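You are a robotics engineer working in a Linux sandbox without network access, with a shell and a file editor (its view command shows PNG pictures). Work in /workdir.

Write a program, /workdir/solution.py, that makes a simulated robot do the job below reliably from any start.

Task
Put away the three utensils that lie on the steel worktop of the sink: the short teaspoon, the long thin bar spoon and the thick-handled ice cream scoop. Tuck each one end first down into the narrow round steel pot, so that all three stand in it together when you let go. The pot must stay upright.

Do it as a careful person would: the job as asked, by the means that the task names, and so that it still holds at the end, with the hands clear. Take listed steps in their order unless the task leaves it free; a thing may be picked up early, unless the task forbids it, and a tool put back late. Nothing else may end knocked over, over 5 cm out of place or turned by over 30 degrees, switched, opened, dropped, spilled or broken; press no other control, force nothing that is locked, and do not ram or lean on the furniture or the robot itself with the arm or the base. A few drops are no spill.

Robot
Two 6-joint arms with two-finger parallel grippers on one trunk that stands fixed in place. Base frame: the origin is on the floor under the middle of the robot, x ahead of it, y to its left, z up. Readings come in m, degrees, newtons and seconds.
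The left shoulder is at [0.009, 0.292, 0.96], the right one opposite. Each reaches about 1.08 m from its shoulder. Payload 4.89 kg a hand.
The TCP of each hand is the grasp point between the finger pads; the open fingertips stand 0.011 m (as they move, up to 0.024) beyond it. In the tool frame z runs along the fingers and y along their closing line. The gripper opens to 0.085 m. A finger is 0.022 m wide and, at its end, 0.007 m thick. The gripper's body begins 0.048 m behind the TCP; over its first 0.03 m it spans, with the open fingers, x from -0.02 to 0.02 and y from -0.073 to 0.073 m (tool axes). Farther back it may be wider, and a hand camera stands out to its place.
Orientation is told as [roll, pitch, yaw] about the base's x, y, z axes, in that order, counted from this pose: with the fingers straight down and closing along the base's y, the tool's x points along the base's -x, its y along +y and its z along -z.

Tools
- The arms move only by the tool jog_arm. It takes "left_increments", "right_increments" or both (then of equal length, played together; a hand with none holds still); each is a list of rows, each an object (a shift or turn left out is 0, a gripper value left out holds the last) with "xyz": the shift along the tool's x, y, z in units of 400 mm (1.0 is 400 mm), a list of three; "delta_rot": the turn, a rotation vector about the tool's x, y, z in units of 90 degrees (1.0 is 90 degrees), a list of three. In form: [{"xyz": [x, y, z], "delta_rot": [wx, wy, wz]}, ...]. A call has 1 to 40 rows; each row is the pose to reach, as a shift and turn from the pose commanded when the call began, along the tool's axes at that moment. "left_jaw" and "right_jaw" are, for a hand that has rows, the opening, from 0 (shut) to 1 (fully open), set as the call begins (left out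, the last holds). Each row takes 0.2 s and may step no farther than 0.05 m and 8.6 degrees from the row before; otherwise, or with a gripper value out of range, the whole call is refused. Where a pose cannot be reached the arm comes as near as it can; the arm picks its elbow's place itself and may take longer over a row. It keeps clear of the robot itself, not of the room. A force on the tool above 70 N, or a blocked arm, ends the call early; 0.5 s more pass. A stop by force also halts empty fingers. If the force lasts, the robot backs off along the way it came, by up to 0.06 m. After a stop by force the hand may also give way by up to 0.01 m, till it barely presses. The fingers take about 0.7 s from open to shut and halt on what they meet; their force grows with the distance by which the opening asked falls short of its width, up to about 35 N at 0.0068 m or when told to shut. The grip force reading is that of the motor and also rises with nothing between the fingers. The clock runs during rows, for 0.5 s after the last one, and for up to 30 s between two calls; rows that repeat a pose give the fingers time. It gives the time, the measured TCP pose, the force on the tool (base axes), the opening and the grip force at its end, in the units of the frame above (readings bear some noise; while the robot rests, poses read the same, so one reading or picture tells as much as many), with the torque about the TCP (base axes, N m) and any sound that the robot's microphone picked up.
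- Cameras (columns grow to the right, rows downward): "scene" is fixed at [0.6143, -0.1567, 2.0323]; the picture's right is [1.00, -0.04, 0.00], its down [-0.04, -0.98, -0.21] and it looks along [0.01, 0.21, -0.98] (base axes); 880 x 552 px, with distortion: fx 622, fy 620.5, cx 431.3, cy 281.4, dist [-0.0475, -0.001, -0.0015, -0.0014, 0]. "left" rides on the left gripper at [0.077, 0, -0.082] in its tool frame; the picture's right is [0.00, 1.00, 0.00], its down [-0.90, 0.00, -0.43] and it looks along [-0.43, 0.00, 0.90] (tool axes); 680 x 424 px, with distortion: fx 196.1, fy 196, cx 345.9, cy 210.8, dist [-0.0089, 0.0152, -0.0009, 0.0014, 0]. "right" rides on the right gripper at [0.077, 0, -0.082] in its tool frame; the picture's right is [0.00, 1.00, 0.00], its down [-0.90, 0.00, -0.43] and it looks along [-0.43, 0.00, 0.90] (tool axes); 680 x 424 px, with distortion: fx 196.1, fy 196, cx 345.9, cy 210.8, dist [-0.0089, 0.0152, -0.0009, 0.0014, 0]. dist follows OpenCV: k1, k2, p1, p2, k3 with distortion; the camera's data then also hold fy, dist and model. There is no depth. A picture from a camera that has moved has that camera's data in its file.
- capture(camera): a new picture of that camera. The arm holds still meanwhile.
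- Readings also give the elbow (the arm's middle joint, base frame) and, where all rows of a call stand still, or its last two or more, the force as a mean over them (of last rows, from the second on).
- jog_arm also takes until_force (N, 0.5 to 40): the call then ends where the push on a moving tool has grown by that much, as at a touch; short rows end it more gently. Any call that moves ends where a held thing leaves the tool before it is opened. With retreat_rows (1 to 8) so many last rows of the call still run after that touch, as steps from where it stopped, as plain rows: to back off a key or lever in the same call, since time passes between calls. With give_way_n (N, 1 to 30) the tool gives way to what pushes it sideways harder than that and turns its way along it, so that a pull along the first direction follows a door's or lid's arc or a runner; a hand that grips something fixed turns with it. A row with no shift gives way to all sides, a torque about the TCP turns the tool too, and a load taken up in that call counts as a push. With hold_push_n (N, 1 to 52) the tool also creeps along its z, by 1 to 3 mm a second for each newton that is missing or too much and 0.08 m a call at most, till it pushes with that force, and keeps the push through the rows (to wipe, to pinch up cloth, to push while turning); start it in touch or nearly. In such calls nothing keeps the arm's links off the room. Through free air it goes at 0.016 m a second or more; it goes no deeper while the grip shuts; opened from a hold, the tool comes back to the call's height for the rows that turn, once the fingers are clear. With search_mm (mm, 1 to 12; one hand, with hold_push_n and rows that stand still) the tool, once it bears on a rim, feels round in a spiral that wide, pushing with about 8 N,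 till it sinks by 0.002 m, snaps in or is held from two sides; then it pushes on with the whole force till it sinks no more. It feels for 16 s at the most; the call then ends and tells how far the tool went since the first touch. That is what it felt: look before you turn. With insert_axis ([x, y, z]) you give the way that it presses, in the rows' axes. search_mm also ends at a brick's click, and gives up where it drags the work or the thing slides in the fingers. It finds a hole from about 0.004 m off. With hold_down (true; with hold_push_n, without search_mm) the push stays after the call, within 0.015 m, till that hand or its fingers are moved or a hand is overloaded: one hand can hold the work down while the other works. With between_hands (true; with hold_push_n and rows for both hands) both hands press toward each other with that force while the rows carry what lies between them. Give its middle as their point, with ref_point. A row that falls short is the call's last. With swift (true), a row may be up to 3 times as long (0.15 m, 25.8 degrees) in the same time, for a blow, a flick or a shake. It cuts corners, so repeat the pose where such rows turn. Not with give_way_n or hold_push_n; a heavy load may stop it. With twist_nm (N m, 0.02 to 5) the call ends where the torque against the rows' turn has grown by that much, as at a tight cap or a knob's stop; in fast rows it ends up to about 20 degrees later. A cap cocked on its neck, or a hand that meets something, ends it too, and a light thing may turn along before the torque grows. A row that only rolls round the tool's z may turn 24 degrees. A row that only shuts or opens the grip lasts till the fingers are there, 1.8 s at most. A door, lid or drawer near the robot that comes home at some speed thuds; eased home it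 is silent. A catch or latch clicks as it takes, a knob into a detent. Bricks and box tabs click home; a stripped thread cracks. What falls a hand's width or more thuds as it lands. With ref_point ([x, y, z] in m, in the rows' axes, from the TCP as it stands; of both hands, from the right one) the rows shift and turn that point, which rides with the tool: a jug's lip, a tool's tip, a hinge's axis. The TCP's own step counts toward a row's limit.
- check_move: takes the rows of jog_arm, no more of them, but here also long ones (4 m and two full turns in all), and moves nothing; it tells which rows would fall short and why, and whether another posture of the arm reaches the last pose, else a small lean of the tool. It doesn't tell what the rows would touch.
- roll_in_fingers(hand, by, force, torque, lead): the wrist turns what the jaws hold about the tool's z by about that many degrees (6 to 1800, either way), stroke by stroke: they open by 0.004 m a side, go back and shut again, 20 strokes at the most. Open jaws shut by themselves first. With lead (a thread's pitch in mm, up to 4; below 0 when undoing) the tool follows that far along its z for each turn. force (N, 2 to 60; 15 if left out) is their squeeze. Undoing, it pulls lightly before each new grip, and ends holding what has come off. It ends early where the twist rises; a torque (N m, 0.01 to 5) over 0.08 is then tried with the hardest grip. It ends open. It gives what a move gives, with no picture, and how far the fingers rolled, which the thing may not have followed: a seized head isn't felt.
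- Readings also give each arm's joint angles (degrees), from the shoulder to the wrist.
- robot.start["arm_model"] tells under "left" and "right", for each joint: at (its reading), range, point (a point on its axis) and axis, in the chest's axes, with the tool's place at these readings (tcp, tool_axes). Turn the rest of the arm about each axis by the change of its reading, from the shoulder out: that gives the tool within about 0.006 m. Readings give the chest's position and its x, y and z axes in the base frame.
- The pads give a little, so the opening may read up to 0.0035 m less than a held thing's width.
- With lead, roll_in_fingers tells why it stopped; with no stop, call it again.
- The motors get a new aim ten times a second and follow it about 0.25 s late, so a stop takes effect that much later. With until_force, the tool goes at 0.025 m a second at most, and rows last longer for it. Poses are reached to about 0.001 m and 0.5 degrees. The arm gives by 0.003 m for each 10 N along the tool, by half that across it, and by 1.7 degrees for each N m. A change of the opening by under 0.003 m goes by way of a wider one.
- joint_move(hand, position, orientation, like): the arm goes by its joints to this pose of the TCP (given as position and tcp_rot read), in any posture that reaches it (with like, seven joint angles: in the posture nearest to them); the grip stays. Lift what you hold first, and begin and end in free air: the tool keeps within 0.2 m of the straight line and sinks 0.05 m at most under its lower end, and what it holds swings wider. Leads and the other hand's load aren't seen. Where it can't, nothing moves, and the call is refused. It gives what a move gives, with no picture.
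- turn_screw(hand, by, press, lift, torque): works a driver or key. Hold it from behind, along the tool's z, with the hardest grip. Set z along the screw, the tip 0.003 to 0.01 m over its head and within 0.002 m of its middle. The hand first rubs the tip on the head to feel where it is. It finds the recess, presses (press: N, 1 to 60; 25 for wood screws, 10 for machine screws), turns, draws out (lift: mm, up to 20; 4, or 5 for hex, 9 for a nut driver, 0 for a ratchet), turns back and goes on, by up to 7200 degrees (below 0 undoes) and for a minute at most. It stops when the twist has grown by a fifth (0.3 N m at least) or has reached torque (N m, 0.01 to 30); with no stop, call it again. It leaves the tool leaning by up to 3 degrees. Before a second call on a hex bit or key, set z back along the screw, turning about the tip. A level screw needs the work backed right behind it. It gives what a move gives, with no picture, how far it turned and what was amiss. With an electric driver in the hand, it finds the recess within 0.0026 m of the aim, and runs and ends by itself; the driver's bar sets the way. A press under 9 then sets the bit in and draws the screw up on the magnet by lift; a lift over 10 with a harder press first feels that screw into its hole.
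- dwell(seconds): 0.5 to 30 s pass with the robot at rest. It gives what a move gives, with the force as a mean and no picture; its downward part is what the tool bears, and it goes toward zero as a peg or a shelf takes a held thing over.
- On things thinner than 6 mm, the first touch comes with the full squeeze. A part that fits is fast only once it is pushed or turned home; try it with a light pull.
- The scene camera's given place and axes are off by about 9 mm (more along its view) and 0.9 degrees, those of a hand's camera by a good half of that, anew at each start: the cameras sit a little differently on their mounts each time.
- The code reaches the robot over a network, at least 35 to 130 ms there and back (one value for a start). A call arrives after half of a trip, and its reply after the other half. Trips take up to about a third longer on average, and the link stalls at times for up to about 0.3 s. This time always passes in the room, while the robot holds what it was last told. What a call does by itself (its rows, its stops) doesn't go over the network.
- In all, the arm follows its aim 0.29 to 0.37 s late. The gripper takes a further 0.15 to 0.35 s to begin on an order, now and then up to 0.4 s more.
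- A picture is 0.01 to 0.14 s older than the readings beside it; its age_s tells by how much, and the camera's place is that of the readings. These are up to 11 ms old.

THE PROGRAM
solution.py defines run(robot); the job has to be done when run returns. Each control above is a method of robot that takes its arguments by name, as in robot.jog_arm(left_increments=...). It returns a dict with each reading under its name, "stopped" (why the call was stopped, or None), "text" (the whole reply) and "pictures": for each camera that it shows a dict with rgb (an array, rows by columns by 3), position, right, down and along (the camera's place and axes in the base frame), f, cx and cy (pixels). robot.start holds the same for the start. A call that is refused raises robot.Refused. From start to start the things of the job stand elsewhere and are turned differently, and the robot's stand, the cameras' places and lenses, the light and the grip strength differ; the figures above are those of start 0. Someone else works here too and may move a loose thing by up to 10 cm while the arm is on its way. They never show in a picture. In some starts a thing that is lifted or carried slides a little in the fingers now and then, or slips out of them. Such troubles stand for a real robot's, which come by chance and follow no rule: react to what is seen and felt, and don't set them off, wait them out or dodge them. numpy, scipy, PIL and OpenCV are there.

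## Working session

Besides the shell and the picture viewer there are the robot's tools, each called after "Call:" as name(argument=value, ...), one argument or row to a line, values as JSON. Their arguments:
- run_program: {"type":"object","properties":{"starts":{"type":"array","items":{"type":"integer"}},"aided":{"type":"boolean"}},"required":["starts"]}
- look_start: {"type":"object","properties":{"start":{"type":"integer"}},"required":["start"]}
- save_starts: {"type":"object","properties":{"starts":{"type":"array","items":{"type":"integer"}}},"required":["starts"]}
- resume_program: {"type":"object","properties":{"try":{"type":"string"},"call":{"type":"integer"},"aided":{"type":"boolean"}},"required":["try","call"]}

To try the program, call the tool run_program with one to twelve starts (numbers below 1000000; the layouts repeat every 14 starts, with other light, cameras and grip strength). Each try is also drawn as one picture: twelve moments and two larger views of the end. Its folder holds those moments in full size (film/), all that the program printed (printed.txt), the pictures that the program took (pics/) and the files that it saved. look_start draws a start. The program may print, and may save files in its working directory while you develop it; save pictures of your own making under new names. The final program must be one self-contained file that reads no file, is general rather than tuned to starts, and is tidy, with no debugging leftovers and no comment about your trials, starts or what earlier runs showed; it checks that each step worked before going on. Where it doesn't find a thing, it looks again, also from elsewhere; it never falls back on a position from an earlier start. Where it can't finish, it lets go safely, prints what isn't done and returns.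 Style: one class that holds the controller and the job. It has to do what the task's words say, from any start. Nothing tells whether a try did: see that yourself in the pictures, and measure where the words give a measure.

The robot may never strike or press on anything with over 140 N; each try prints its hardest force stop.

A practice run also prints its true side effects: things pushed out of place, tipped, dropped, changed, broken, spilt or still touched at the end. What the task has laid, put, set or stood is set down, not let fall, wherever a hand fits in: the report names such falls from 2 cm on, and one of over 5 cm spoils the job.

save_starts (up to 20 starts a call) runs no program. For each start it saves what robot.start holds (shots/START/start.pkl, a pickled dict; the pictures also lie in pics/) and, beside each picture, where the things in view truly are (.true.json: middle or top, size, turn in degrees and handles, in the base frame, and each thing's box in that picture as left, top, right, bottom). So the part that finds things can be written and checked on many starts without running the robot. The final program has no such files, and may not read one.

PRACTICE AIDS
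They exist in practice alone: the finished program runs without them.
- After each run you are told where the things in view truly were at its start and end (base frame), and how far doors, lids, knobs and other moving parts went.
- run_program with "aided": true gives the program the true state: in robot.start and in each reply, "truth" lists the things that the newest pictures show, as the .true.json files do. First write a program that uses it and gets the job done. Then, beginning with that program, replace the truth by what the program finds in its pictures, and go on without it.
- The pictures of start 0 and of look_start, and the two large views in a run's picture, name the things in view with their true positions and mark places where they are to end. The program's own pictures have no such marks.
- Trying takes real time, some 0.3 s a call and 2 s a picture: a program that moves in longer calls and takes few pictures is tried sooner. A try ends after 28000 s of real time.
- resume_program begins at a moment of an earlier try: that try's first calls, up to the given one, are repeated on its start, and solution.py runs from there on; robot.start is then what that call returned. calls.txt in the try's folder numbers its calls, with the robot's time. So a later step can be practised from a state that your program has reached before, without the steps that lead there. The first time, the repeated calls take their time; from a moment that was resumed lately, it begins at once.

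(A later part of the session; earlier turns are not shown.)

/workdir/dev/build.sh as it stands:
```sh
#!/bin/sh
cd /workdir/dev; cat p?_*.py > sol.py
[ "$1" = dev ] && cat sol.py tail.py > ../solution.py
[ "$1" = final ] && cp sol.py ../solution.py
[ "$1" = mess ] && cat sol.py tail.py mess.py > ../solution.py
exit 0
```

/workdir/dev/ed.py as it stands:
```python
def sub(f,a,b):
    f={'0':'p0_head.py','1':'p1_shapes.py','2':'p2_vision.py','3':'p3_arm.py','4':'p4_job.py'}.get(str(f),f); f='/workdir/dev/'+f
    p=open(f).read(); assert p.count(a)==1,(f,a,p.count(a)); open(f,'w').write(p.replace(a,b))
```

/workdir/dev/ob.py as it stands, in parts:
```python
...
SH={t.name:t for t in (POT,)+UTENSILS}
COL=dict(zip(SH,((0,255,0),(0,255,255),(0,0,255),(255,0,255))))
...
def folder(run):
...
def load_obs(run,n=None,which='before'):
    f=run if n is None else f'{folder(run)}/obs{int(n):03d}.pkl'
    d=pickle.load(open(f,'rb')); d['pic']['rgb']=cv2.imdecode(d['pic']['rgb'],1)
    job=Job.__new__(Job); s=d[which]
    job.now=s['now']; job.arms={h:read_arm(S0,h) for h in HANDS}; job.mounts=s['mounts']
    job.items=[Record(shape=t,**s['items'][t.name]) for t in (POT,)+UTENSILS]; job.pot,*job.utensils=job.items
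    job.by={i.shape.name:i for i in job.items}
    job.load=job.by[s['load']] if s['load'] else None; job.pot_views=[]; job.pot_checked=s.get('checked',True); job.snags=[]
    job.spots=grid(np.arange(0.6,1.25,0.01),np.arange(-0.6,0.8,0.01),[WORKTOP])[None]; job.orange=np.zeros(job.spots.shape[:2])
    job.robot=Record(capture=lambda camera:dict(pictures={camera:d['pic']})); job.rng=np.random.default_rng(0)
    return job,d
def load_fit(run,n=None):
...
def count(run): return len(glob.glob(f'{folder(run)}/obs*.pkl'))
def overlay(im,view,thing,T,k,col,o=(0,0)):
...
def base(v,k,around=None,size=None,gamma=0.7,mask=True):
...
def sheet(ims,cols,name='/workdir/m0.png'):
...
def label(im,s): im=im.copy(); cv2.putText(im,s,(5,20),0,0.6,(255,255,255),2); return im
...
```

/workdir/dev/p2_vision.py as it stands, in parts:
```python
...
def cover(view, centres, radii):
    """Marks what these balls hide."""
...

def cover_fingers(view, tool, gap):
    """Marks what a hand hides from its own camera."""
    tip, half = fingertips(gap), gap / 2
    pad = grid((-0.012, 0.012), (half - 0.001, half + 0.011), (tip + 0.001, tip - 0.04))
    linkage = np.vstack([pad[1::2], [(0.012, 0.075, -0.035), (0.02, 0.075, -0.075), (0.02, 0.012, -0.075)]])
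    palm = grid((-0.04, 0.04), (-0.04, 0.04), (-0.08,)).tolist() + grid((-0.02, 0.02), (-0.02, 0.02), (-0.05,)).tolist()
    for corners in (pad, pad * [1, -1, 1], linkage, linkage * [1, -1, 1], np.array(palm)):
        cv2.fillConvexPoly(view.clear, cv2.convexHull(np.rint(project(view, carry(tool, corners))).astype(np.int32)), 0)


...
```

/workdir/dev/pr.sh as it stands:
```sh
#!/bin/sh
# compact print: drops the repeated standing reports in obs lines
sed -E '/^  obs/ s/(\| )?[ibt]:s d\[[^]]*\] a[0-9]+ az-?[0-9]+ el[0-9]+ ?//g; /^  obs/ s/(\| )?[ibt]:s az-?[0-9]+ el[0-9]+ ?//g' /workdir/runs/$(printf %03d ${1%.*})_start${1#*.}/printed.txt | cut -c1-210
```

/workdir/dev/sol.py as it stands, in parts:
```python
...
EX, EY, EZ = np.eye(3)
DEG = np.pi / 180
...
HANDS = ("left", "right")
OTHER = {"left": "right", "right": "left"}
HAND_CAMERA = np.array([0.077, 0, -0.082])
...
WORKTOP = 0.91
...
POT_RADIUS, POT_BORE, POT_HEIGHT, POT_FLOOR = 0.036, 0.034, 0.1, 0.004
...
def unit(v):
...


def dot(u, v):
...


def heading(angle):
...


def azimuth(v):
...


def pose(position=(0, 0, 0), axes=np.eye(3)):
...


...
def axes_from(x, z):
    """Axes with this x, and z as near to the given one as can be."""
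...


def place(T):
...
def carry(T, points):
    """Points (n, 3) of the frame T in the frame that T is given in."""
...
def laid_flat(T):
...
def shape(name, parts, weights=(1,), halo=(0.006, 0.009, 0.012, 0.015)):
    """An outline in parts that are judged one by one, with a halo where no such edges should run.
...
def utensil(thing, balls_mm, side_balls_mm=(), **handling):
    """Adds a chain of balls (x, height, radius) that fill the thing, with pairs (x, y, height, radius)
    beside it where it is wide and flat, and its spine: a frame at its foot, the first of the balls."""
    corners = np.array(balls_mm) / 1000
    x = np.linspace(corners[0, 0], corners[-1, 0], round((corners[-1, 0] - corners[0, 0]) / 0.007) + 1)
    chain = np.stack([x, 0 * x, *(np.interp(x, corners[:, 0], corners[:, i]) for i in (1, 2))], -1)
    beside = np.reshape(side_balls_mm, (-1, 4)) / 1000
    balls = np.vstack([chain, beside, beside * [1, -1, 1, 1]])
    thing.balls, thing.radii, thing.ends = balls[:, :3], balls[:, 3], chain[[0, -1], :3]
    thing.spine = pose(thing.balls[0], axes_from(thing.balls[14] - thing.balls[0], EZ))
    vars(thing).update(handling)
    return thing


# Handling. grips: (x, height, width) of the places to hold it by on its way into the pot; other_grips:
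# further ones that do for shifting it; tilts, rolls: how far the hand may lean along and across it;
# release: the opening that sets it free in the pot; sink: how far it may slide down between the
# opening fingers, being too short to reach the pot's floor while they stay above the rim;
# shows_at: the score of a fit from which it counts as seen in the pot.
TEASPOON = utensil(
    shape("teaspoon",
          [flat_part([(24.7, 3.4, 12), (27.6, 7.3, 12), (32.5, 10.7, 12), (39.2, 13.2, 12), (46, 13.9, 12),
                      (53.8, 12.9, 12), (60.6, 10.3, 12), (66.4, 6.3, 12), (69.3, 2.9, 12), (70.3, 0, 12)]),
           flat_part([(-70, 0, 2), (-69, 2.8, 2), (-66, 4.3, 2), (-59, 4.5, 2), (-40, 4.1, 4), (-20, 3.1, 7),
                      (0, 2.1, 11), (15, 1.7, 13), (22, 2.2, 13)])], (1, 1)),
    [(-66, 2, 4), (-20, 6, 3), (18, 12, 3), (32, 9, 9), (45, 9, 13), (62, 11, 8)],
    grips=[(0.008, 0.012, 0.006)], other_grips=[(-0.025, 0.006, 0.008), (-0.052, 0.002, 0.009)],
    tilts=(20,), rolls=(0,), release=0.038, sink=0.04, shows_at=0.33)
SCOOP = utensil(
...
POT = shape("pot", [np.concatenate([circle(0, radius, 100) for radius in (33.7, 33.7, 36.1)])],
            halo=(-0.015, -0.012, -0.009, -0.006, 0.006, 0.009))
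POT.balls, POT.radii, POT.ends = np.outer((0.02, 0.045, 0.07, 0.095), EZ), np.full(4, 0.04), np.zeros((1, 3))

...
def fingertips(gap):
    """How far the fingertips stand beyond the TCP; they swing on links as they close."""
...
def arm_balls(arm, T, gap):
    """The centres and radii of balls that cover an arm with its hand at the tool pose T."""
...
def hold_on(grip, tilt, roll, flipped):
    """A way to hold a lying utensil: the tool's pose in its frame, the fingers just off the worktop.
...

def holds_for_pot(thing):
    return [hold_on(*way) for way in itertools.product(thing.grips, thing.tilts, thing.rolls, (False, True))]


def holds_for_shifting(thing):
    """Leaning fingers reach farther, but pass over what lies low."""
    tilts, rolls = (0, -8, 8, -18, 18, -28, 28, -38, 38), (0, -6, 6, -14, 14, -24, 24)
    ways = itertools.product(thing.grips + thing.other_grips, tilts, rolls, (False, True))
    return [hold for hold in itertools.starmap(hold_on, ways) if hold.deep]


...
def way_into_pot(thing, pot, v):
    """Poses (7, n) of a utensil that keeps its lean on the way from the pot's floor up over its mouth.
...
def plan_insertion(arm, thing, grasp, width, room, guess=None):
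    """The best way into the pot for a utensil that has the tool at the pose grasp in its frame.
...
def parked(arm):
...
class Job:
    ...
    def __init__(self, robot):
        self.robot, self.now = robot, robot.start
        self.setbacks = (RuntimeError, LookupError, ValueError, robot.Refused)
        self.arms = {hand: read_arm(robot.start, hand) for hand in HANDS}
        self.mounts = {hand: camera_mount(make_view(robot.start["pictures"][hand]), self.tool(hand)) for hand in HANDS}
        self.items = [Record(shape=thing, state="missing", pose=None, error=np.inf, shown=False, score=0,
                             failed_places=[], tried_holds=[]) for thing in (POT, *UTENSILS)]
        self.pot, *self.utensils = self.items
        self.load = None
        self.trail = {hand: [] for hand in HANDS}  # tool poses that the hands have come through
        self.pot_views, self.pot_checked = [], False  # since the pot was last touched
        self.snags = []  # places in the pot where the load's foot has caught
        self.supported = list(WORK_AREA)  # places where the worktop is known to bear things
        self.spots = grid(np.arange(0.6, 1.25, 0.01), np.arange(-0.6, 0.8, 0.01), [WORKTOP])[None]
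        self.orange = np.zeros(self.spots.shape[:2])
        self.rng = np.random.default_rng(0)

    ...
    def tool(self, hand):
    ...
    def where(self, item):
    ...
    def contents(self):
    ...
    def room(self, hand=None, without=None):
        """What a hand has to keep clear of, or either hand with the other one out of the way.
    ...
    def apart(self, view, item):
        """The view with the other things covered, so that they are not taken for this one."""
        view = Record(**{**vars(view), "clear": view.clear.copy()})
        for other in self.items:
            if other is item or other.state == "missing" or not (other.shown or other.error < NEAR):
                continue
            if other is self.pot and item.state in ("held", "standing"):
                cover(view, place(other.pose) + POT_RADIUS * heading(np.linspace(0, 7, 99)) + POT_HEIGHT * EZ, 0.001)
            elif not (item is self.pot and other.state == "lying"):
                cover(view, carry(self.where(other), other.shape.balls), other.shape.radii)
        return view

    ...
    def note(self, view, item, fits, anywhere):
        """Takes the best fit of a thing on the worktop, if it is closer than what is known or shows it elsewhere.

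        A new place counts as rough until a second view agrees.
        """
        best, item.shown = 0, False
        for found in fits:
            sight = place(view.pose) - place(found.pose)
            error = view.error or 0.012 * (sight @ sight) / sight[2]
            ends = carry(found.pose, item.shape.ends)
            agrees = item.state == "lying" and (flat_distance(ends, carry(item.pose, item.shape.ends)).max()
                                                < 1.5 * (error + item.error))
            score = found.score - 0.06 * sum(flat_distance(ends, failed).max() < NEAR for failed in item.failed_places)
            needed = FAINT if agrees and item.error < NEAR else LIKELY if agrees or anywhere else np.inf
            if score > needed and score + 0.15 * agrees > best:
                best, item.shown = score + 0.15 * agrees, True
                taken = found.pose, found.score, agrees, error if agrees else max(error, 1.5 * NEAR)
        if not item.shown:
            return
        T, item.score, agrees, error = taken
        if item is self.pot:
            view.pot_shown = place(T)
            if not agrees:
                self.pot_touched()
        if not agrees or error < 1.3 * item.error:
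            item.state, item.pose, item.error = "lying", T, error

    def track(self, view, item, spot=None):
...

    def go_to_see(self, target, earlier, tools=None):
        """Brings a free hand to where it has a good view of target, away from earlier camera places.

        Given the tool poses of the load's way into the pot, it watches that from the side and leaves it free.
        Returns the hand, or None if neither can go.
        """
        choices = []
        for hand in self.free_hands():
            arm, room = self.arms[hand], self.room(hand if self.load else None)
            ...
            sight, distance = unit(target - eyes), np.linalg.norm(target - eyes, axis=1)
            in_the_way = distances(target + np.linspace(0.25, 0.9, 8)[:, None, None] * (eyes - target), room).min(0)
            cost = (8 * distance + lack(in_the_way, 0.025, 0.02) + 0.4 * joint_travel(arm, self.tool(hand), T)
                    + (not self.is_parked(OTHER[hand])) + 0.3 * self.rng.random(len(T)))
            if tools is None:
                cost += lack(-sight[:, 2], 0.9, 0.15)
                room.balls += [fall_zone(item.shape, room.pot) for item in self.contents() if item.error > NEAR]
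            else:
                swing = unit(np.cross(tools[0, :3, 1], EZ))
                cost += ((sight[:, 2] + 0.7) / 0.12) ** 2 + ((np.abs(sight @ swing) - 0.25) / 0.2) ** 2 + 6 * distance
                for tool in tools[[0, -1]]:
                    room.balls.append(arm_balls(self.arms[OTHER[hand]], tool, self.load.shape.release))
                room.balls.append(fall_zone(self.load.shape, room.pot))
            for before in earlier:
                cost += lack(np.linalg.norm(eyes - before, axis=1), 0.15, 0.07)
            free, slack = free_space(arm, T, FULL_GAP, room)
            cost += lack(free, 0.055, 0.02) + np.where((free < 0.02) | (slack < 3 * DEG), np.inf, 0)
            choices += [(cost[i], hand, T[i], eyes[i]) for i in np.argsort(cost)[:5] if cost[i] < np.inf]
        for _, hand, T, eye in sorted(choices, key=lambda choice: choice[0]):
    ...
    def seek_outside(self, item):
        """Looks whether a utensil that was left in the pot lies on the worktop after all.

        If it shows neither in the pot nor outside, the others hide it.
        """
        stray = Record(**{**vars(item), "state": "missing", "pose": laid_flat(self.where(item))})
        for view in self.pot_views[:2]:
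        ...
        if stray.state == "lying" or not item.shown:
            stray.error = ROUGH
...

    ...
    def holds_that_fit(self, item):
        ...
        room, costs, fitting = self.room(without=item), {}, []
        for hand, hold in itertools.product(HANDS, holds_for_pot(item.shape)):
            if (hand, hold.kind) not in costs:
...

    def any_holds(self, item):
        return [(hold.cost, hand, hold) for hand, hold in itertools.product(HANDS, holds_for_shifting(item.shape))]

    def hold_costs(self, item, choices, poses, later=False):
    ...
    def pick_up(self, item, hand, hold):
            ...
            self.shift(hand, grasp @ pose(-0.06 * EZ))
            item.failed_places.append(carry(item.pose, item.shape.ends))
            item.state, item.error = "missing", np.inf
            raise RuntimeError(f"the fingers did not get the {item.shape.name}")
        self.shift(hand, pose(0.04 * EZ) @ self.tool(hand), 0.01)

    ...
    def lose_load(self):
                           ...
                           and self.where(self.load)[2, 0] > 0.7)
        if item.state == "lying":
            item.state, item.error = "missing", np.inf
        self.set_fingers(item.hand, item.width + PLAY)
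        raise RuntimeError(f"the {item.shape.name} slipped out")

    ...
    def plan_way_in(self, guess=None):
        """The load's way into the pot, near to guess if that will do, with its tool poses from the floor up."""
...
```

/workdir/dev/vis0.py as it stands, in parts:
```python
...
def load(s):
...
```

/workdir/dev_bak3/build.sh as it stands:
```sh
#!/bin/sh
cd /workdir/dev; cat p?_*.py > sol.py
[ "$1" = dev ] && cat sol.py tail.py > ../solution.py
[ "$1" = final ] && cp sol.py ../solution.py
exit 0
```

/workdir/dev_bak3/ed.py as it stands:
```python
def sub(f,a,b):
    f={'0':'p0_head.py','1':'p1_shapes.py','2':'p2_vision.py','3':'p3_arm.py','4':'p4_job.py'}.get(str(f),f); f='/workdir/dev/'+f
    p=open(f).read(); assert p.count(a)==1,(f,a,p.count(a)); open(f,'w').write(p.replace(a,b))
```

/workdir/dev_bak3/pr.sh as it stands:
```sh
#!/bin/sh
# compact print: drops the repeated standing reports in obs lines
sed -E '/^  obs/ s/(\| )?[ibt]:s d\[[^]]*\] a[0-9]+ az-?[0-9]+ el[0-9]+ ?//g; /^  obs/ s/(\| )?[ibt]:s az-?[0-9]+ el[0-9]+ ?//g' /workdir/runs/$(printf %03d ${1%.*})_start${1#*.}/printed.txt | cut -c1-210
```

```bash
cd /workdir/dev; cat > t41.py <<'EOF'
from ob import *
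import sys
def overturned(thing, top=0.0145, slope=-0.05):
    def mirror(points):
        points = points.copy(); points[..., 2] = top + slope * points[..., 0] - points[..., 2]; return points
    other = Record(**vars(thing))
    other.outline, other.balls, other.ends = map(mirror, (thing.outline, thing.balls, thing.ends))
    other.spine = pose(other.balls[0], axes_from(other.balls[14] - other.balls[0], EZ))
    return other
DOWN=overturned(TEASPOON)
cv2.setNumThreads(1)
H=[(0.008,20),(0.002,4),(0.002,10),(-0.002,12),(-0.003,20)]
for x,t in H:
    h=hold_on((x,0.012,0.006),t,0,False); tip=fingertips(0.006)
    c=carry(h.tool,np.array([[-0.009,0,tip],[0.009,0,tip]]))
    neck=np.interp(c[:,0],DOWN.balls[:,0],DOWN.balls[:,2]); print(x,t,'corners',(c[:,[0,2]]*1000).round(1).tolist(),'bite',((neck-c[:,2])*1000).round(1))
for run in sys.argv[1:]:
    for n in range(count(run)):
        job,d=load_obs(run,n,'after')
        if job.load and job.load.shape is TEASPOON and len(job.contents())==2: break
    hand=job.load.hand; job.load=None; job.by['teaspoon'].pose=None; job.pot.error=0.003; room=job.room()
    print(run,place(job.pot.pose)[:2],hand)
    for name,th in (('up',TEASPOON),('down',DOWN)):
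        out=[]
        for x,t in H:
            h=hold_on((x,0.012,0.006),t,0,False)
            th2=Record(**{**vars(th),'sink':0.05})
            p=plan_insertion(job.arms[hand],th2,h.tool,h.width,room)
            if p.values is None: out.append('none'); continue
            w=way_into_pot(th2,room.pot,p.values[None])[:,0]; tool=w[0]@h.tool; ax=(w[0]@th.spine)[:3,0]
            out.append(f"{p.cost:4.1f} z{(carry(w[0],th.ends)[0,2]-WORKTOP)*1000:.0f} el{np.degrees(np.arcsin(-tool[2,2])):.0f} fw{np.degrees(ax[:2]@unit(tool[:2,2])):.0f}")
        print('  ',name,' | '.join(out),flush=True)
EOF
python t41.py 23.28 23.29 23.31 19.20 > /tmp/a.txt & python t41.py 23.30 18.13 18.11 19.22 > /tmp/b.txt; wait; cat /tmp/a.txt; tail -n +6 /tmp/b.txt
```

```text
0.008 20 corners [[13.4, 0.6], [-3.5, 6.8]] bite [ 2.  -0.7]
0.002 4 corners [[10.2, 0.6], [-7.7, 1.9]] bite [2.6 5.1]
0.002 10 corners [[9.1, 0.6], [-8.6, 3.7]] bite [2.8 3.4]
-0.002 12 corners [[4.8, 0.6], [-12.8, 4.3]] bite [3.7 3.7]
-0.003 20 corners [[2.4, 0.6], [-14.5, 6.8]] bite [4.2 1.6]
23.28 [ 0.84 -0.11] left
   up  2.5 z45 el19 fw-5 |  9.3 z56 el15 fw7 |  5.2 z51 el16 fw2 |  4.9 z55 el16 fw-0 |  3.8 z56 el18 fw-6
   down  5.0 z46 el15 fw2 | 21.0 z55 el14 fw17 | 13.6 z54 el14 fw11 | 12.1 z56 el14 fw9 |  6.5 z56 el16 fw3
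23.29 [0.93 0.3 ] left
   up  2.2 z45 el18 fw-6 |  8.6 z54 el14 fw6 |  4.7 z51 el15 fw1 |  4.5 z55 el15 fw-1 |  3.7 z56 el18 fw-6
   down  4.4 z44 el15 fw2 | 20.5 z58 el14 fw16 | 13.1 z58 el14 fw10 | 11.8 z58 el14 fw9 |  6.0 z56 el15 fw2
23.31 [0.68 0.08] left
   up  2.7 z45 el20 fw-4 |  9.3 z57 el15 fw6 |  5.3 z51 el16 fw2 |  5.2 z53 el16 fw-0 |  4.0 z56 el19 fw-5
   down  5.0 z46 el15 fw2 | 21.7 z57 el15 fw17 | 13.3 z58 el14 fw10 | 12.0 z57 el14 fw9 |  6.6 z55 el16 fw3
19.20 [0.87 0.16] left
   up  3.7 z45 el19 fw-5 |  8.9 z54 el14 fw6 |  5.2 z51 el15 fw1 |  5.8 z54 el16 fw-0 |  4.6 z56 el20 fw-4
   down  5.4 z48 el14 fw1 | 21.8 z57 el14 fw17 | 13.7 z58 el13 fw10 | 12.5 z58 el15 fw9 |  6.5 z56 el15 fw2
23.30 [0.84 0.1 ] left
   up  2.7 z45 el19 fw-5 |  9.1 z53 el15 fw7 |  5.1 z51 el16 fw2 |  4.8 z54 el16 fw-0 |  3.8 z55 el19 fw-5
   down  4.9 z49 el15 fw1 | 21.6 z55 el14 fw16 | 13.3 z56 el14 fw11 | 12.1 z55 el15 fw10 |  6.4 z56 el16 fw3
18.13 [1.   0.19] left
   up  3.6 z45 el22 fw-2 |  9.3 z58 el14 fw6 |  5.4 z53 el15 fw1 |  5.4 z54 el16 fw-0 |  4.5 z56 el20 fw-4
   down  5.7 z50 el15 fw2 | 20.5 z58 el14 fw16 | 13.4 z58 el13 fw10 | 12.2 z58 el14 fw9 |  7.5 z56 el16 fw2
18.11 [0.92 0.07] left
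   up  3.6 z45 el21 fw-3 |  9.2 z56 el15 fw7 |  6.1 z50 el16 fw2 |  5.9 z56 el15 fw-1 |  4.6 z55 el20 fw-4
   down  5.9 z44 el16 fw3 | 21.5 z58 el14 fw17 | 13.7 z58 el14 fw11 | 12.6 z57 el15 fw10 |  7.1 z56 el16 fw3
19.22 [0.76 0.27] left
   up  2.7 z45 el19 fw-5 |  8.9 z53 el15 fw7 |  5.0 z51 el15 fw1 |  5.1 z55 el15 fw-1 |  4.5 z54 el21 fw-3
   down  4.5 z45 el15 fw2 | 21.0 z56 el14 fw17 | 13.8 z52 el15 fw11 | 11.8 z58 el14 fw9 |  6.0 z56 el15 fw2
```

```bash
cd /workdir/dev; for r in 22.9 22.2; do sh pr.sh $r | cut -c1-170 | grep -v "^MESS" | tail -22; done; python - <<'EOF'
from ob import *
ims=[]
for run in ('22.9','22.2'):
    fs=[f for f in sorted(glob.glob(folder(run)+'/fit*.pkl')) if (lambda d:d['kind']=='fit_held' and d['name']=='teaspoon')(pickle.load(open(f,'rb')))]
    for f in (fs[0],fs[-1]):
        d=load_fit(f); T=d['result']['pose']; th=SH[d['name']]
        for i,v in enumerate(d['views']):
            im,o=base(v,2,place(T)+(0.03*T[:3,0] if i else 0),(200,250)); overlay(im,v,th,T,2,COL[d['name']],o); ims.append(label(im,run+f[-8:-4]))
sheet(ims,4)
EOF
```

```text
  obs043 [191] t=599.8 right  t0.48/0.49
  obs044 [195] t=611.9 right p:l d[1,3,0] e5 | t:l d[-3,0,-1] a5 e4  p0.44 t0.51/0.51
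PICK teaspoon right (0.008, 20, False) cost 0.3 t=611.9
  obs045 [197] t=625.8 right | t:l d[-1,2,-1] a4 e2  t0.80
  obs046 [199] t=627.9 right | t:l d[-1,2,-1] a4 e2  t0.66
  width 0.0054
  plan cost 2.5 lean 5 dir -175 tool az 3 el 19 v [11, 25, 6, 24, 1, 18] foot z 0.045
  obs047 [207] t=651.1 left p:l d[3,-1,0] e5  p0.72
    fit007 held tea 0.36 [0.3, 0.38] d[-1,-1,-3] a4 [1, -1, -1, 8, 0, 6] taken d[1,0,-2] a4
  plan cost 3.0 lean 2 dir -163 tool az -3 el 15 v [11, 24, 9, 24, 0, 18] foot z 0.044
  obs048 [210] t=654.0 left p:l d[3,-1,0] e5 | t:h d[-1,0,-4] a6  p0.74
    fit008 held tea 0.47 [0.39, 0.48] d[1,1,0] a8 [-4, 0, 0, 10, 0, -4] taken d[1,0,-3] a4
UNLOAD in pot [215] foot [10. 24. 44.]
  obs049 [220] t=682.0 left p:l d[0,-2,0] e4  p0.69
  obs050 [222] t=687.9 left p:l d[-3,1,0] e4  p0.54/0.54
    fit009 standing ice 0.59 [0.55, 0.54] d[-5,0,1] a5 
    fit010 standing bar 0.55 [0.6, 0.41] d[-1,2,-2] a1 
    fit011 standing tea 0.63 [0.66, 0.26] d[12,-9,11] a59 
  obs051 [224] t=706.5 left  i0.15/0.43
  obs052 [226] t=723.0 left  b0.24/0.27
CHECKED i:s d[-5,0,1] a5 az1 el62 | b:s d[-1,2,-2] a1 az8 el65 | t:s d[12,-9,11] a59 az-23 el53 truth pot [0.816, 0.158, 0.96]
END t 736.3 cpu 223 {'pot': 'lying', 'ice cream scoop': 'standing', 'bar spoon': 'standing', 'teaspoon': 'standing'}
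  obs038 [166] t=521.3 left | t:l d[1,-2,0] a3 e3  t0.51/0.51
  width 0.008
LAY DOWN
UNLOAD [175] foot [ 62. 184.   2.]
PICK teaspoon left (0.008, 20, True) cost 0.3 t=554.4
  obs039 [180] t=569.0 left | t:l d[3,1,0] a2 e4  t0.59/0.59
  obs040 [182] t=571.8 left | t:l d[1,-2,0] a4 e3  t0.60/0.60
  width 0.0059
  plan cost 4.5 lean 4 dir 169 tool az 24 el 21 v [4, 28, 0, 29, -6, 18] foot z 0.045
  obs041 [192] t=602.5 right p:l d[-4,-2,0] e4  p0.83
    fit009 held tea 0.41 [0.54, 0.15] d[-2,-2,-3] a4 [-4, 0, -2, 0, 0, 9] taken d[1,0,0] a4
  plan cost 3.7 lean 3 dir 176 tool az 25 el 21 v [1, 28, -2, 28, -7, 18] foot z 0.042
  obs042 [195] t=605.1 right p:l d[-4,-2,0] e4 | t:h d[-3,-2,-3] a3  p0.74
    fit010 held tea 0.38 [0.25, 0.43] d[0,-1,0] a5 [0, 0, 0, -1, 0, -8] taken d[0,-1,0] a3
UNLOAD in pot [200] foot [ 1. 28. 42.]
  obs043 [206] t=630.3 right p:l d[-1,0,0] e4  p0.66
  obs044 [208] t=632.7 right p:l d[-1,0,0] e4  p0.47/0.47
    fit011 standing ice 0.58 [0.54, 0.53] d[0,1,1] a2 
    fit012 standing bar 0.59 [0.53, 0.6] d[3,1,2] a2 
    fit013 standing tea 0.76 [0.78, 0.51] d[-4,-6,3] a10 
CHECKED p:l d[-1,0,0] e4 | i:s d[0,1,1] a2 az9 el60 | b:s d[3,1,2] a2 az7 el60 | t:s d[-4,-6,3] a10 az50 el56 truth pot [0.841, 0.101, 0.96]
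END t 667.5 cpu 218 {'pot': 'lying', 'ice cream scoop': 'standing', 'bar spoon': 'standing', 'teaspoon': 'standing'}
```

View /workdir/m0.png

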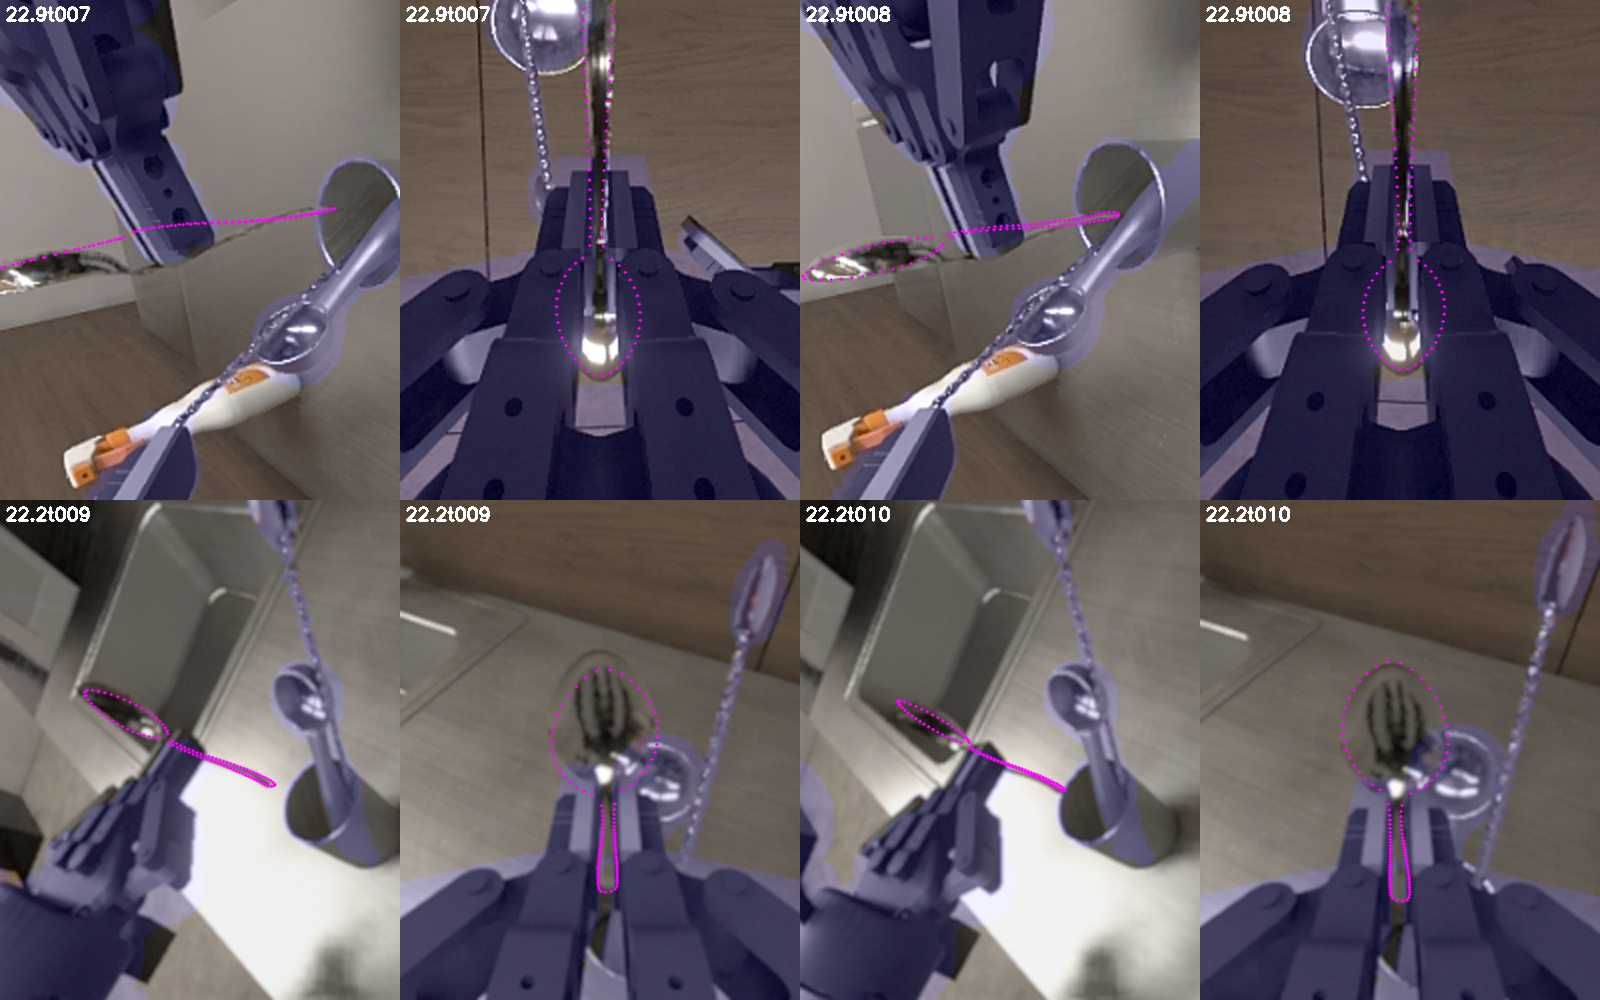

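```bash
cd /workdir/dev; cat > _e.py <<'EOF'
from ed import sub
# a hold that bites on either side, after a fall
sub(1, """# Handling. grips: (x, height, width) of the places to hold it by on its way into the pot; other_grips:
# further ones that do for shifting it; tilts, rolls: how far the hand may lean along and across it;
# release: the opening that sets it free in the pot; sink: how far it may slide down between the
# opening fingers, being too short to reach the pot's floor while they stay above the rim;
# shows_at: the score of a fit from which it counts as seen in the pot.
""", """# How each is handled:
#   grips         (x, height, width) of the places to hold it by on its way into the pot
#   fallen_grips  those that take their place once it may lie face down
#   other_grips   further ones that do for shifting it
#   tilts, rolls  how far the hand may lean along and across it
#   release       the opening that sets it free in the pot
#   sink          how far it may slide down from the opening fingers, being too short to reach the
#                 pot's floor while they stay above the rim
#   shows_at      the score of a fit from which it counts as seen in the pot
""")
sub(1, """    grips=[(0.008, 0.012, 0.006)], other_grips=[(-0.025, 0.006, 0.008), (-0.052, 0.002, 0.009)],
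    tilts=(20,), rolls=(0,), release=0.038, sink=0.04, shows_at=0.33)""",
"""    grips=[(0.008, 0.012, 0.006)], fallen_grips=[(0.0, 0.012, 0.0063)],
    other_grips=[(-0.025, 0.006, 0.008), (-0.052, 0.002, 0.009)],
    tilts=(20,), rolls=(0,), release=0.038, sink=0.047, shows_at=0.33)""")
sub(1, """    vars(thing).update(handling)
""", """    vars(thing).update({"fallen_grips": handling["grips"], **handling})
""")
sub(3, """def holds_for_pot(thing):
    return [hold_on(*way) for way in itertools.product(thing.grips, thing.tilts, thing.rolls, (False, True))]


def holds_for_shifting(thing):
""", """def holds_for_pot(thing, fallen):
    grips = thing.fallen_grips if fallen else thing.grips
    return [hold_on(*way) for way in itertools.product(grips, thing.tilts, thing.rolls, (False, True))]


def holds_for_shifting(thing, fallen):
""")
sub(3, """    ways = itertools.product(thing.grips + thing.other_grips, tilts, rolls, (False, True))
""", """    grips = (thing.fallen_grips if fallen else thing.grips) + thing.other_grips
    ways = itertools.product(grips, tilts, rolls, (False, True))
""")
sub(4, "holds_for_pot(item.shape))", "holds_for_pot(item.shape, item.fallen))")
sub(4, """        return [(hold.cost, hand, hold) for hand, hold in itertools.product(HANDS, holds_for_shifting(item.shape))]
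""", """        holds = holds_for_shifting(item.shape, item.fallen)
        return [(hold.cost, hand, hold) for hand, hold in itertools.product(HANDS, holds)]
""")
sub(4, """shown=False, score=0,
                             failed_places=[]""", """shown=False, score=0,
                             fallen=False, failed_places=[]""")
sub(4, """            item.failed_places.append(carry(item.pose, item.shape.ends))
            item.state, item.error = "missing", np.inf
""", """            item.failed_places.append(carry(item.pose, item.shape.ends))
            item.state, item.error, item.fallen = "missing", np.inf, True
""")
sub(4, """        if item.state == "lying":
            item.state, item.error = "missing", np.inf
""", """        if item.state == "lying":
            item.state, item.error, item.fallen = "missing", np.inf, True
""")
sub(4, """"state": "missing", "pose": laid_flat(self.where(item))})""", """"state": "missing", "fallen": True, "pose": laid_flat(self.where(item))})""")
# an agreeing view never makes a place less sure
sub(4, """        if not agrees or error < 1.3 * item.error:
            item.state, item.pose, item.error = "lying", T, error
""", """        if not agrees or error < 1.3 * item.error:
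            item.state, item.pose, item.error = "lying", T, min(error, item.error) if agrees else error
""")
# a watching place with a free view
sub(1, """POT.balls, POT.radii""", """POT.rim = POT_RADIUS * heading(np.arange(0, 360, 4) * DEG) + POT_HEIGHT * EZ
POT.balls, POT.radii""")
sub(4, "cover(view, place(other.pose) + POT_RADIUS * heading(np.linspace(0, 7, 99)) + POT_HEIGHT * EZ, 0.001)", "cover(view, place(other.pose) + POT.rim, 0.001)")
sub(2, """def cover_fingers(""", """def covered_share(points, eyes, centres, radii):
    \"\"\"For each eye, the share of the points that it would see in line with one of the balls.\"\"\"
    to_ball = centres - points[:, None]
    along = np.einsum("epi,pbi->epb", unit(eyes[:, None] - points), to_ball)
    return (dot(to_ball, to_ball) - along ** 2 < (radii + 0.004) ** 2).any(-1).mean(-1)


def cover_fingers(""")
sub(4, """    def go_to_see(self""", """    def watch_cost(self, eyes, mouth, lined_up):
        \"\"\"How poorly cameras at these places would see the rim and the load, now and with the tool lined up.\"\"\"
        item, sight, rim = self.load, unit(mouth - eyes), place(self.pot.pose) + POT.rim[::6]
        swing = unit(np.cross(lined_up[:3, 1], EZ))
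        cost = ((sight[:, 2] + 0.7) / 0.12) ** 2 + ((np.abs(sight @ swing) - 0.25) / 0.2) ** 2
        for tool in (self.tool(item.hand), lined_up):
            arm = arm_balls(self.arms[item.hand], tool, item.width)
            cost += (covered_share(rim, eyes, *arm) / 0.2) ** 2
            cost += (covered_share(carry(tool @ item.pose, item.shape.balls), eyes, *arm) / 0.4) ** 2
        return cost

    def go_to_see(self""")
sub(4, """                swing = unit(np.cross(tools[0, :3, 1], EZ))
                cost += ((sight[:, 2] + 0.7) / 0.12) ** 2 + ((np.abs(sight @ swing) - 0.25) / 0.2) ** 2 + 6 * distance
""", """                cost += self.watch_cost(eyes, target, tools[-2]) + 6 * distance
""")
EOF
python _e.py; ./build.sh none; sed -i "s/job.items=\[Record(shape=t,\*\*s\['items'\]\[t.name\])/job.items=[Record(shape=t,**{'fallen':False,**s['items'][t.name]})/" ob.py; cat > t42.py <<'EOF'
from ob import *
import sys, sol
cv2.setNumThreads(1)
for run in sys.argv[1:]:
    seen=0; prev=None
    for n in range(count(run)):
        job,d=load_obs(run,n,'before')
        key=job.load and (job.load.shape.name,job.load.balks,job.load.width)
        new=key and key!=prev and d['sought'] is None; prev=key
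        if not new: continue
        job.pot.error=min(job.pot.error,0.006); job.trail={h:[] for h in HANDS}
        item=job.load; w=OTHER[item.hand]; old=place(job.tool(w)@pose(HAND_CAMERA))
        P=parked(job.arms[w]); job.now={**job.now,f'{w}_position':place(P),f'{w}_tcp_rot':[0,0,0]}
        try: plan=job.plan_way_in()
        except RuntimeError as e: print(run,n,e); continue
        job.follow=lambda *a:None; job.park=lambda h:None
        mouth=place(job.pot.pose)+(POT_HEIGHT+0.025)*EZ; e=[]
        job.go_to_see(mouth,e,plan.tools); job.go_to_see(mouth,e,plan.tools)
        out=[]
        for eye in [old]+e:
            s=[]
            for tool in (job.tool(item.hand),plan.tools[-2]):
                arm=arm_balls(job.arms[item.hand],tool,item.width)
                s+=[covered_share(place(job.pot.pose)+POT.rim[::6],eye[None],*arm)[0],covered_share(carry(tool@item.pose,item.shape.balls),eye[None],*arm)[0]]
            dv=eye-mouth; rel=(np.degrees(azimuth(dv)-azimuth(-plan.tools[0,:3,2]))+180)%360-180
            out.append(f"d{np.linalg.norm(dv):.2f} el{np.degrees(np.arcsin(unit(dv)[2])):.0f} az{rel:4.0f} "+'/'.join(f'{x*100:2.0f}' for x in s))
        print(run,n,item.shape.name[:3],item.hand[0],' | '.join(out),flush=True)
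EOF
python t42.py 23.29 23.28 18.13 > /tmp/a.txt & python t42.py 23.30 23.31 18.11 19.22 19.20 18.10 > /tmp/b.txt; wait; cat /tmp/a.txt /tmp/b.txt
```

```text
23.29 4 ice l d0.40 el50 az  26  0/46/ 0/50 | d0.40 el50 az  32  0/33/ 0/33 | d0.40 el38 az  37  0/42/ 0/38
23.29 10 bar l d0.27 el39 az  79  0/12/ 0/12 | d0.27 el38 az  79  0/12/ 0/12 | d0.33 el46 az  67  0/12/ 0/12
23.29 16 tea l d0.40 el46 az  50 20/37/40/37 | d0.40 el35 az  48  0/26/27/37 | d0.40 el46 az  50 20/37/40/37
23.29 21 tea l d0.40 el46 az  39 33/68/80/74 | d0.40 el25 az  36  0/53/ 0/53 | d0.40 el25 az  36  0/53/ 0/53
23.29 26 tea l d0.40 el46 az  38 47/74/100/74 | d0.40 el25 az  35  0/53/ 0/58 | d0.40 el35 az  21  0/63/47/63
23.29 36 tea l d0.40 el42 az -34 13/68/40/74 | d0.40 el41 az -35 20/68/40/74 | d0.40 el41 az -35 20/68/40/74
23.29 41 tea l d0.40 el46 az  37 47/74/100/74 | d0.40 el25 az  34  0/53/ 0/53 | d0.40 el25 az  34  0/53/ 0/53
23.29 51 tea l d0.40 el48 az  20 100/79/100/95 | d0.40 el25 az  35  0/53/ 0/58 | d0.40 el35 az  21  0/58/47/63
23.29 58 tea l d0.40 el46 az  33 27/68/47/68 | d0.40 el38 az  21  0/68/27/68 | d0.40 el25 az  30  0/53/ 0/58
23.29 63 tea l d0.40 el46 az  47  0/37/53/53 | d0.40 el35 az  45  0/26/27/47 | d0.40 el25 az  44  0/26/ 0/32
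23.28 6 ice r d0.27 el51 az -56  0/25/ 0/50 | d0.33 el49 az -62  0/25/ 0/33 | d0.27 el38 az -60  0/21/ 0/33
23.28 12 bar r d0.33 el47 az -72  0/12/ 0/12 | d0.33 el47 az -72  0/12/ 0/12 | d0.27 el39 az-117  0/12/ 0/12
23.28 19 tea l d0.22 el50 az  62  0/37/ 0/37 | d0.18 el38 az 116  0/21/ 0/26 | d0.22 el38 az  64  0/26/ 0/26
18.13 10 ice l d0.33 el46 az  63  0/29/ 0/38 | d0.33 el39 az  63  0/21/ 0/17 | d0.27 el47 az  62  0/25/ 0/29
18.13 16 bar l d0.27 el39 az  73  0/12/ 0/12 | d0.27 el38 az  73  0/12/ 0/12 | d0.33 el47 az 109  0/12/ 0/12
18.13 22 tea l d0.33 el47 az  67  0/37/ 0/37 | d0.33 el39 az  67  0/26/ 0/37 | d0.27 el38 az  55  0/26/ 0/32
23.30 6 ice r d0.22 el49 az -77  0/21/ 0/21 | d0.22 el49 az -77  0/21/ 0/21 | d0.33 el45 az -72  0/21/ 0/25
23.30 14 bar r d0.33 el47 az -72  0/12/ 0/12 | d0.27 el47 az-120  0/12/ 0/12 | d0.33 el47 az -72  0/12/ 0/12
23.30 19 tea l d0.33 el48 az  59  0/37/ 0/37 | d0.22 el40 az  65  0/26/ 0/26 | d0.18 el36 az 108  0/21/ 0/21
23.31 5 ice r d0.27 el43 az -78  0/21/ 0/25 | d0.27 el43 az -78  0/21/ 0/25 | d0.22 el49 az-120  0/25/ 0/29
23.31 11 bar l d0.27 el47 az 108  0/12/ 0/12 | d0.27 el47 az 109  0/12/ 0/12 | d0.33 el47 az  68  0/12/ 0/12
23.31 44 tea l d0.22 el41 az  69  0/26/ 0/26 | d0.22 el38 az 108  0/21/ 0/26 | d0.22 el41 az  70  0/26/ 0/26
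18.11 6 ice r d0.22 el37 az -65  0/25/ 0/25 | d0.27 el49 az -63  0/21/ 0/25 | d0.22 el38 az -98  0/21/ 0/21
18.11 12 bar r d0.27 el47 az -91  0/14/ 0/12 | d0.27 el39 az-116  0/12/ 0/12 | d0.33 el47 az -74  0/12/ 0/12
18.11 20 tea l d0.27 el38 az  79  0/26/ 0/32 | d0.22 el38 az 104  0/26/ 0/32 | d0.27 el47 az  68  0/32/ 0/37
19.22 5 ice r d0.22 el48 az-112  0/25/ 0/25 | d0.22 el48 az-112  0/25/ 0/25 | d0.27 el48 az -64  0/21/ 0/21
19.22 11 bar r d0.27 el47 az-103  0/12/ 0/12 | d0.27 el46 az-103  0/12/ 0/12 | d0.33 el48 az -72  0/12/ 0/12
19.22 17 tea l d0.22 el50 az  56  0/37/ 0/37 | d0.27 el38 az  60  0/26/ 0/26 | d0.33 el50 az  62  0/37/ 0/37
19.20 5 ice l d0.27 el50 az  55  0/42/ 0/46 | d0.33 el38 az  61  0/21/ 0/17 | d0.27 el50 az  55  0/42/ 0/46
19.20 11 bar l d0.33 el46 az  63  0/12/ 0/12 | d0.33 el46 az  64  0/12/ 0/12 | d0.27 el38 az  56  0/14/ 0/12
19.20 17 tea l d0.33 el46 az  62  0/37/ 0/37 | d0.33 el38 az  62  0/26/ 0/26 | d0.22 el50 az  49  0/32/ 0/37
18.10 14 ice l d0.40 el47 az  66  0/25/ 0/29 | d0.33 el47 az  66  0/21/ 0/25 | d0.27 el36 az  63  0/25/ 0/21
18.10 20 bar l d0.27 el46 az  66  0/14/ 0/12 | d0.27 el46 az  66  0/14/ 0/12 | d0.27 el38 az 112  0/12/ 0/12
18.10 27 tea l d0.33 el39 az  51  0/26/40/37 | d0.27 el38 az  66  0/26/ 0/37 | d0.40 el39 az  75  0/32/ 0/37
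```

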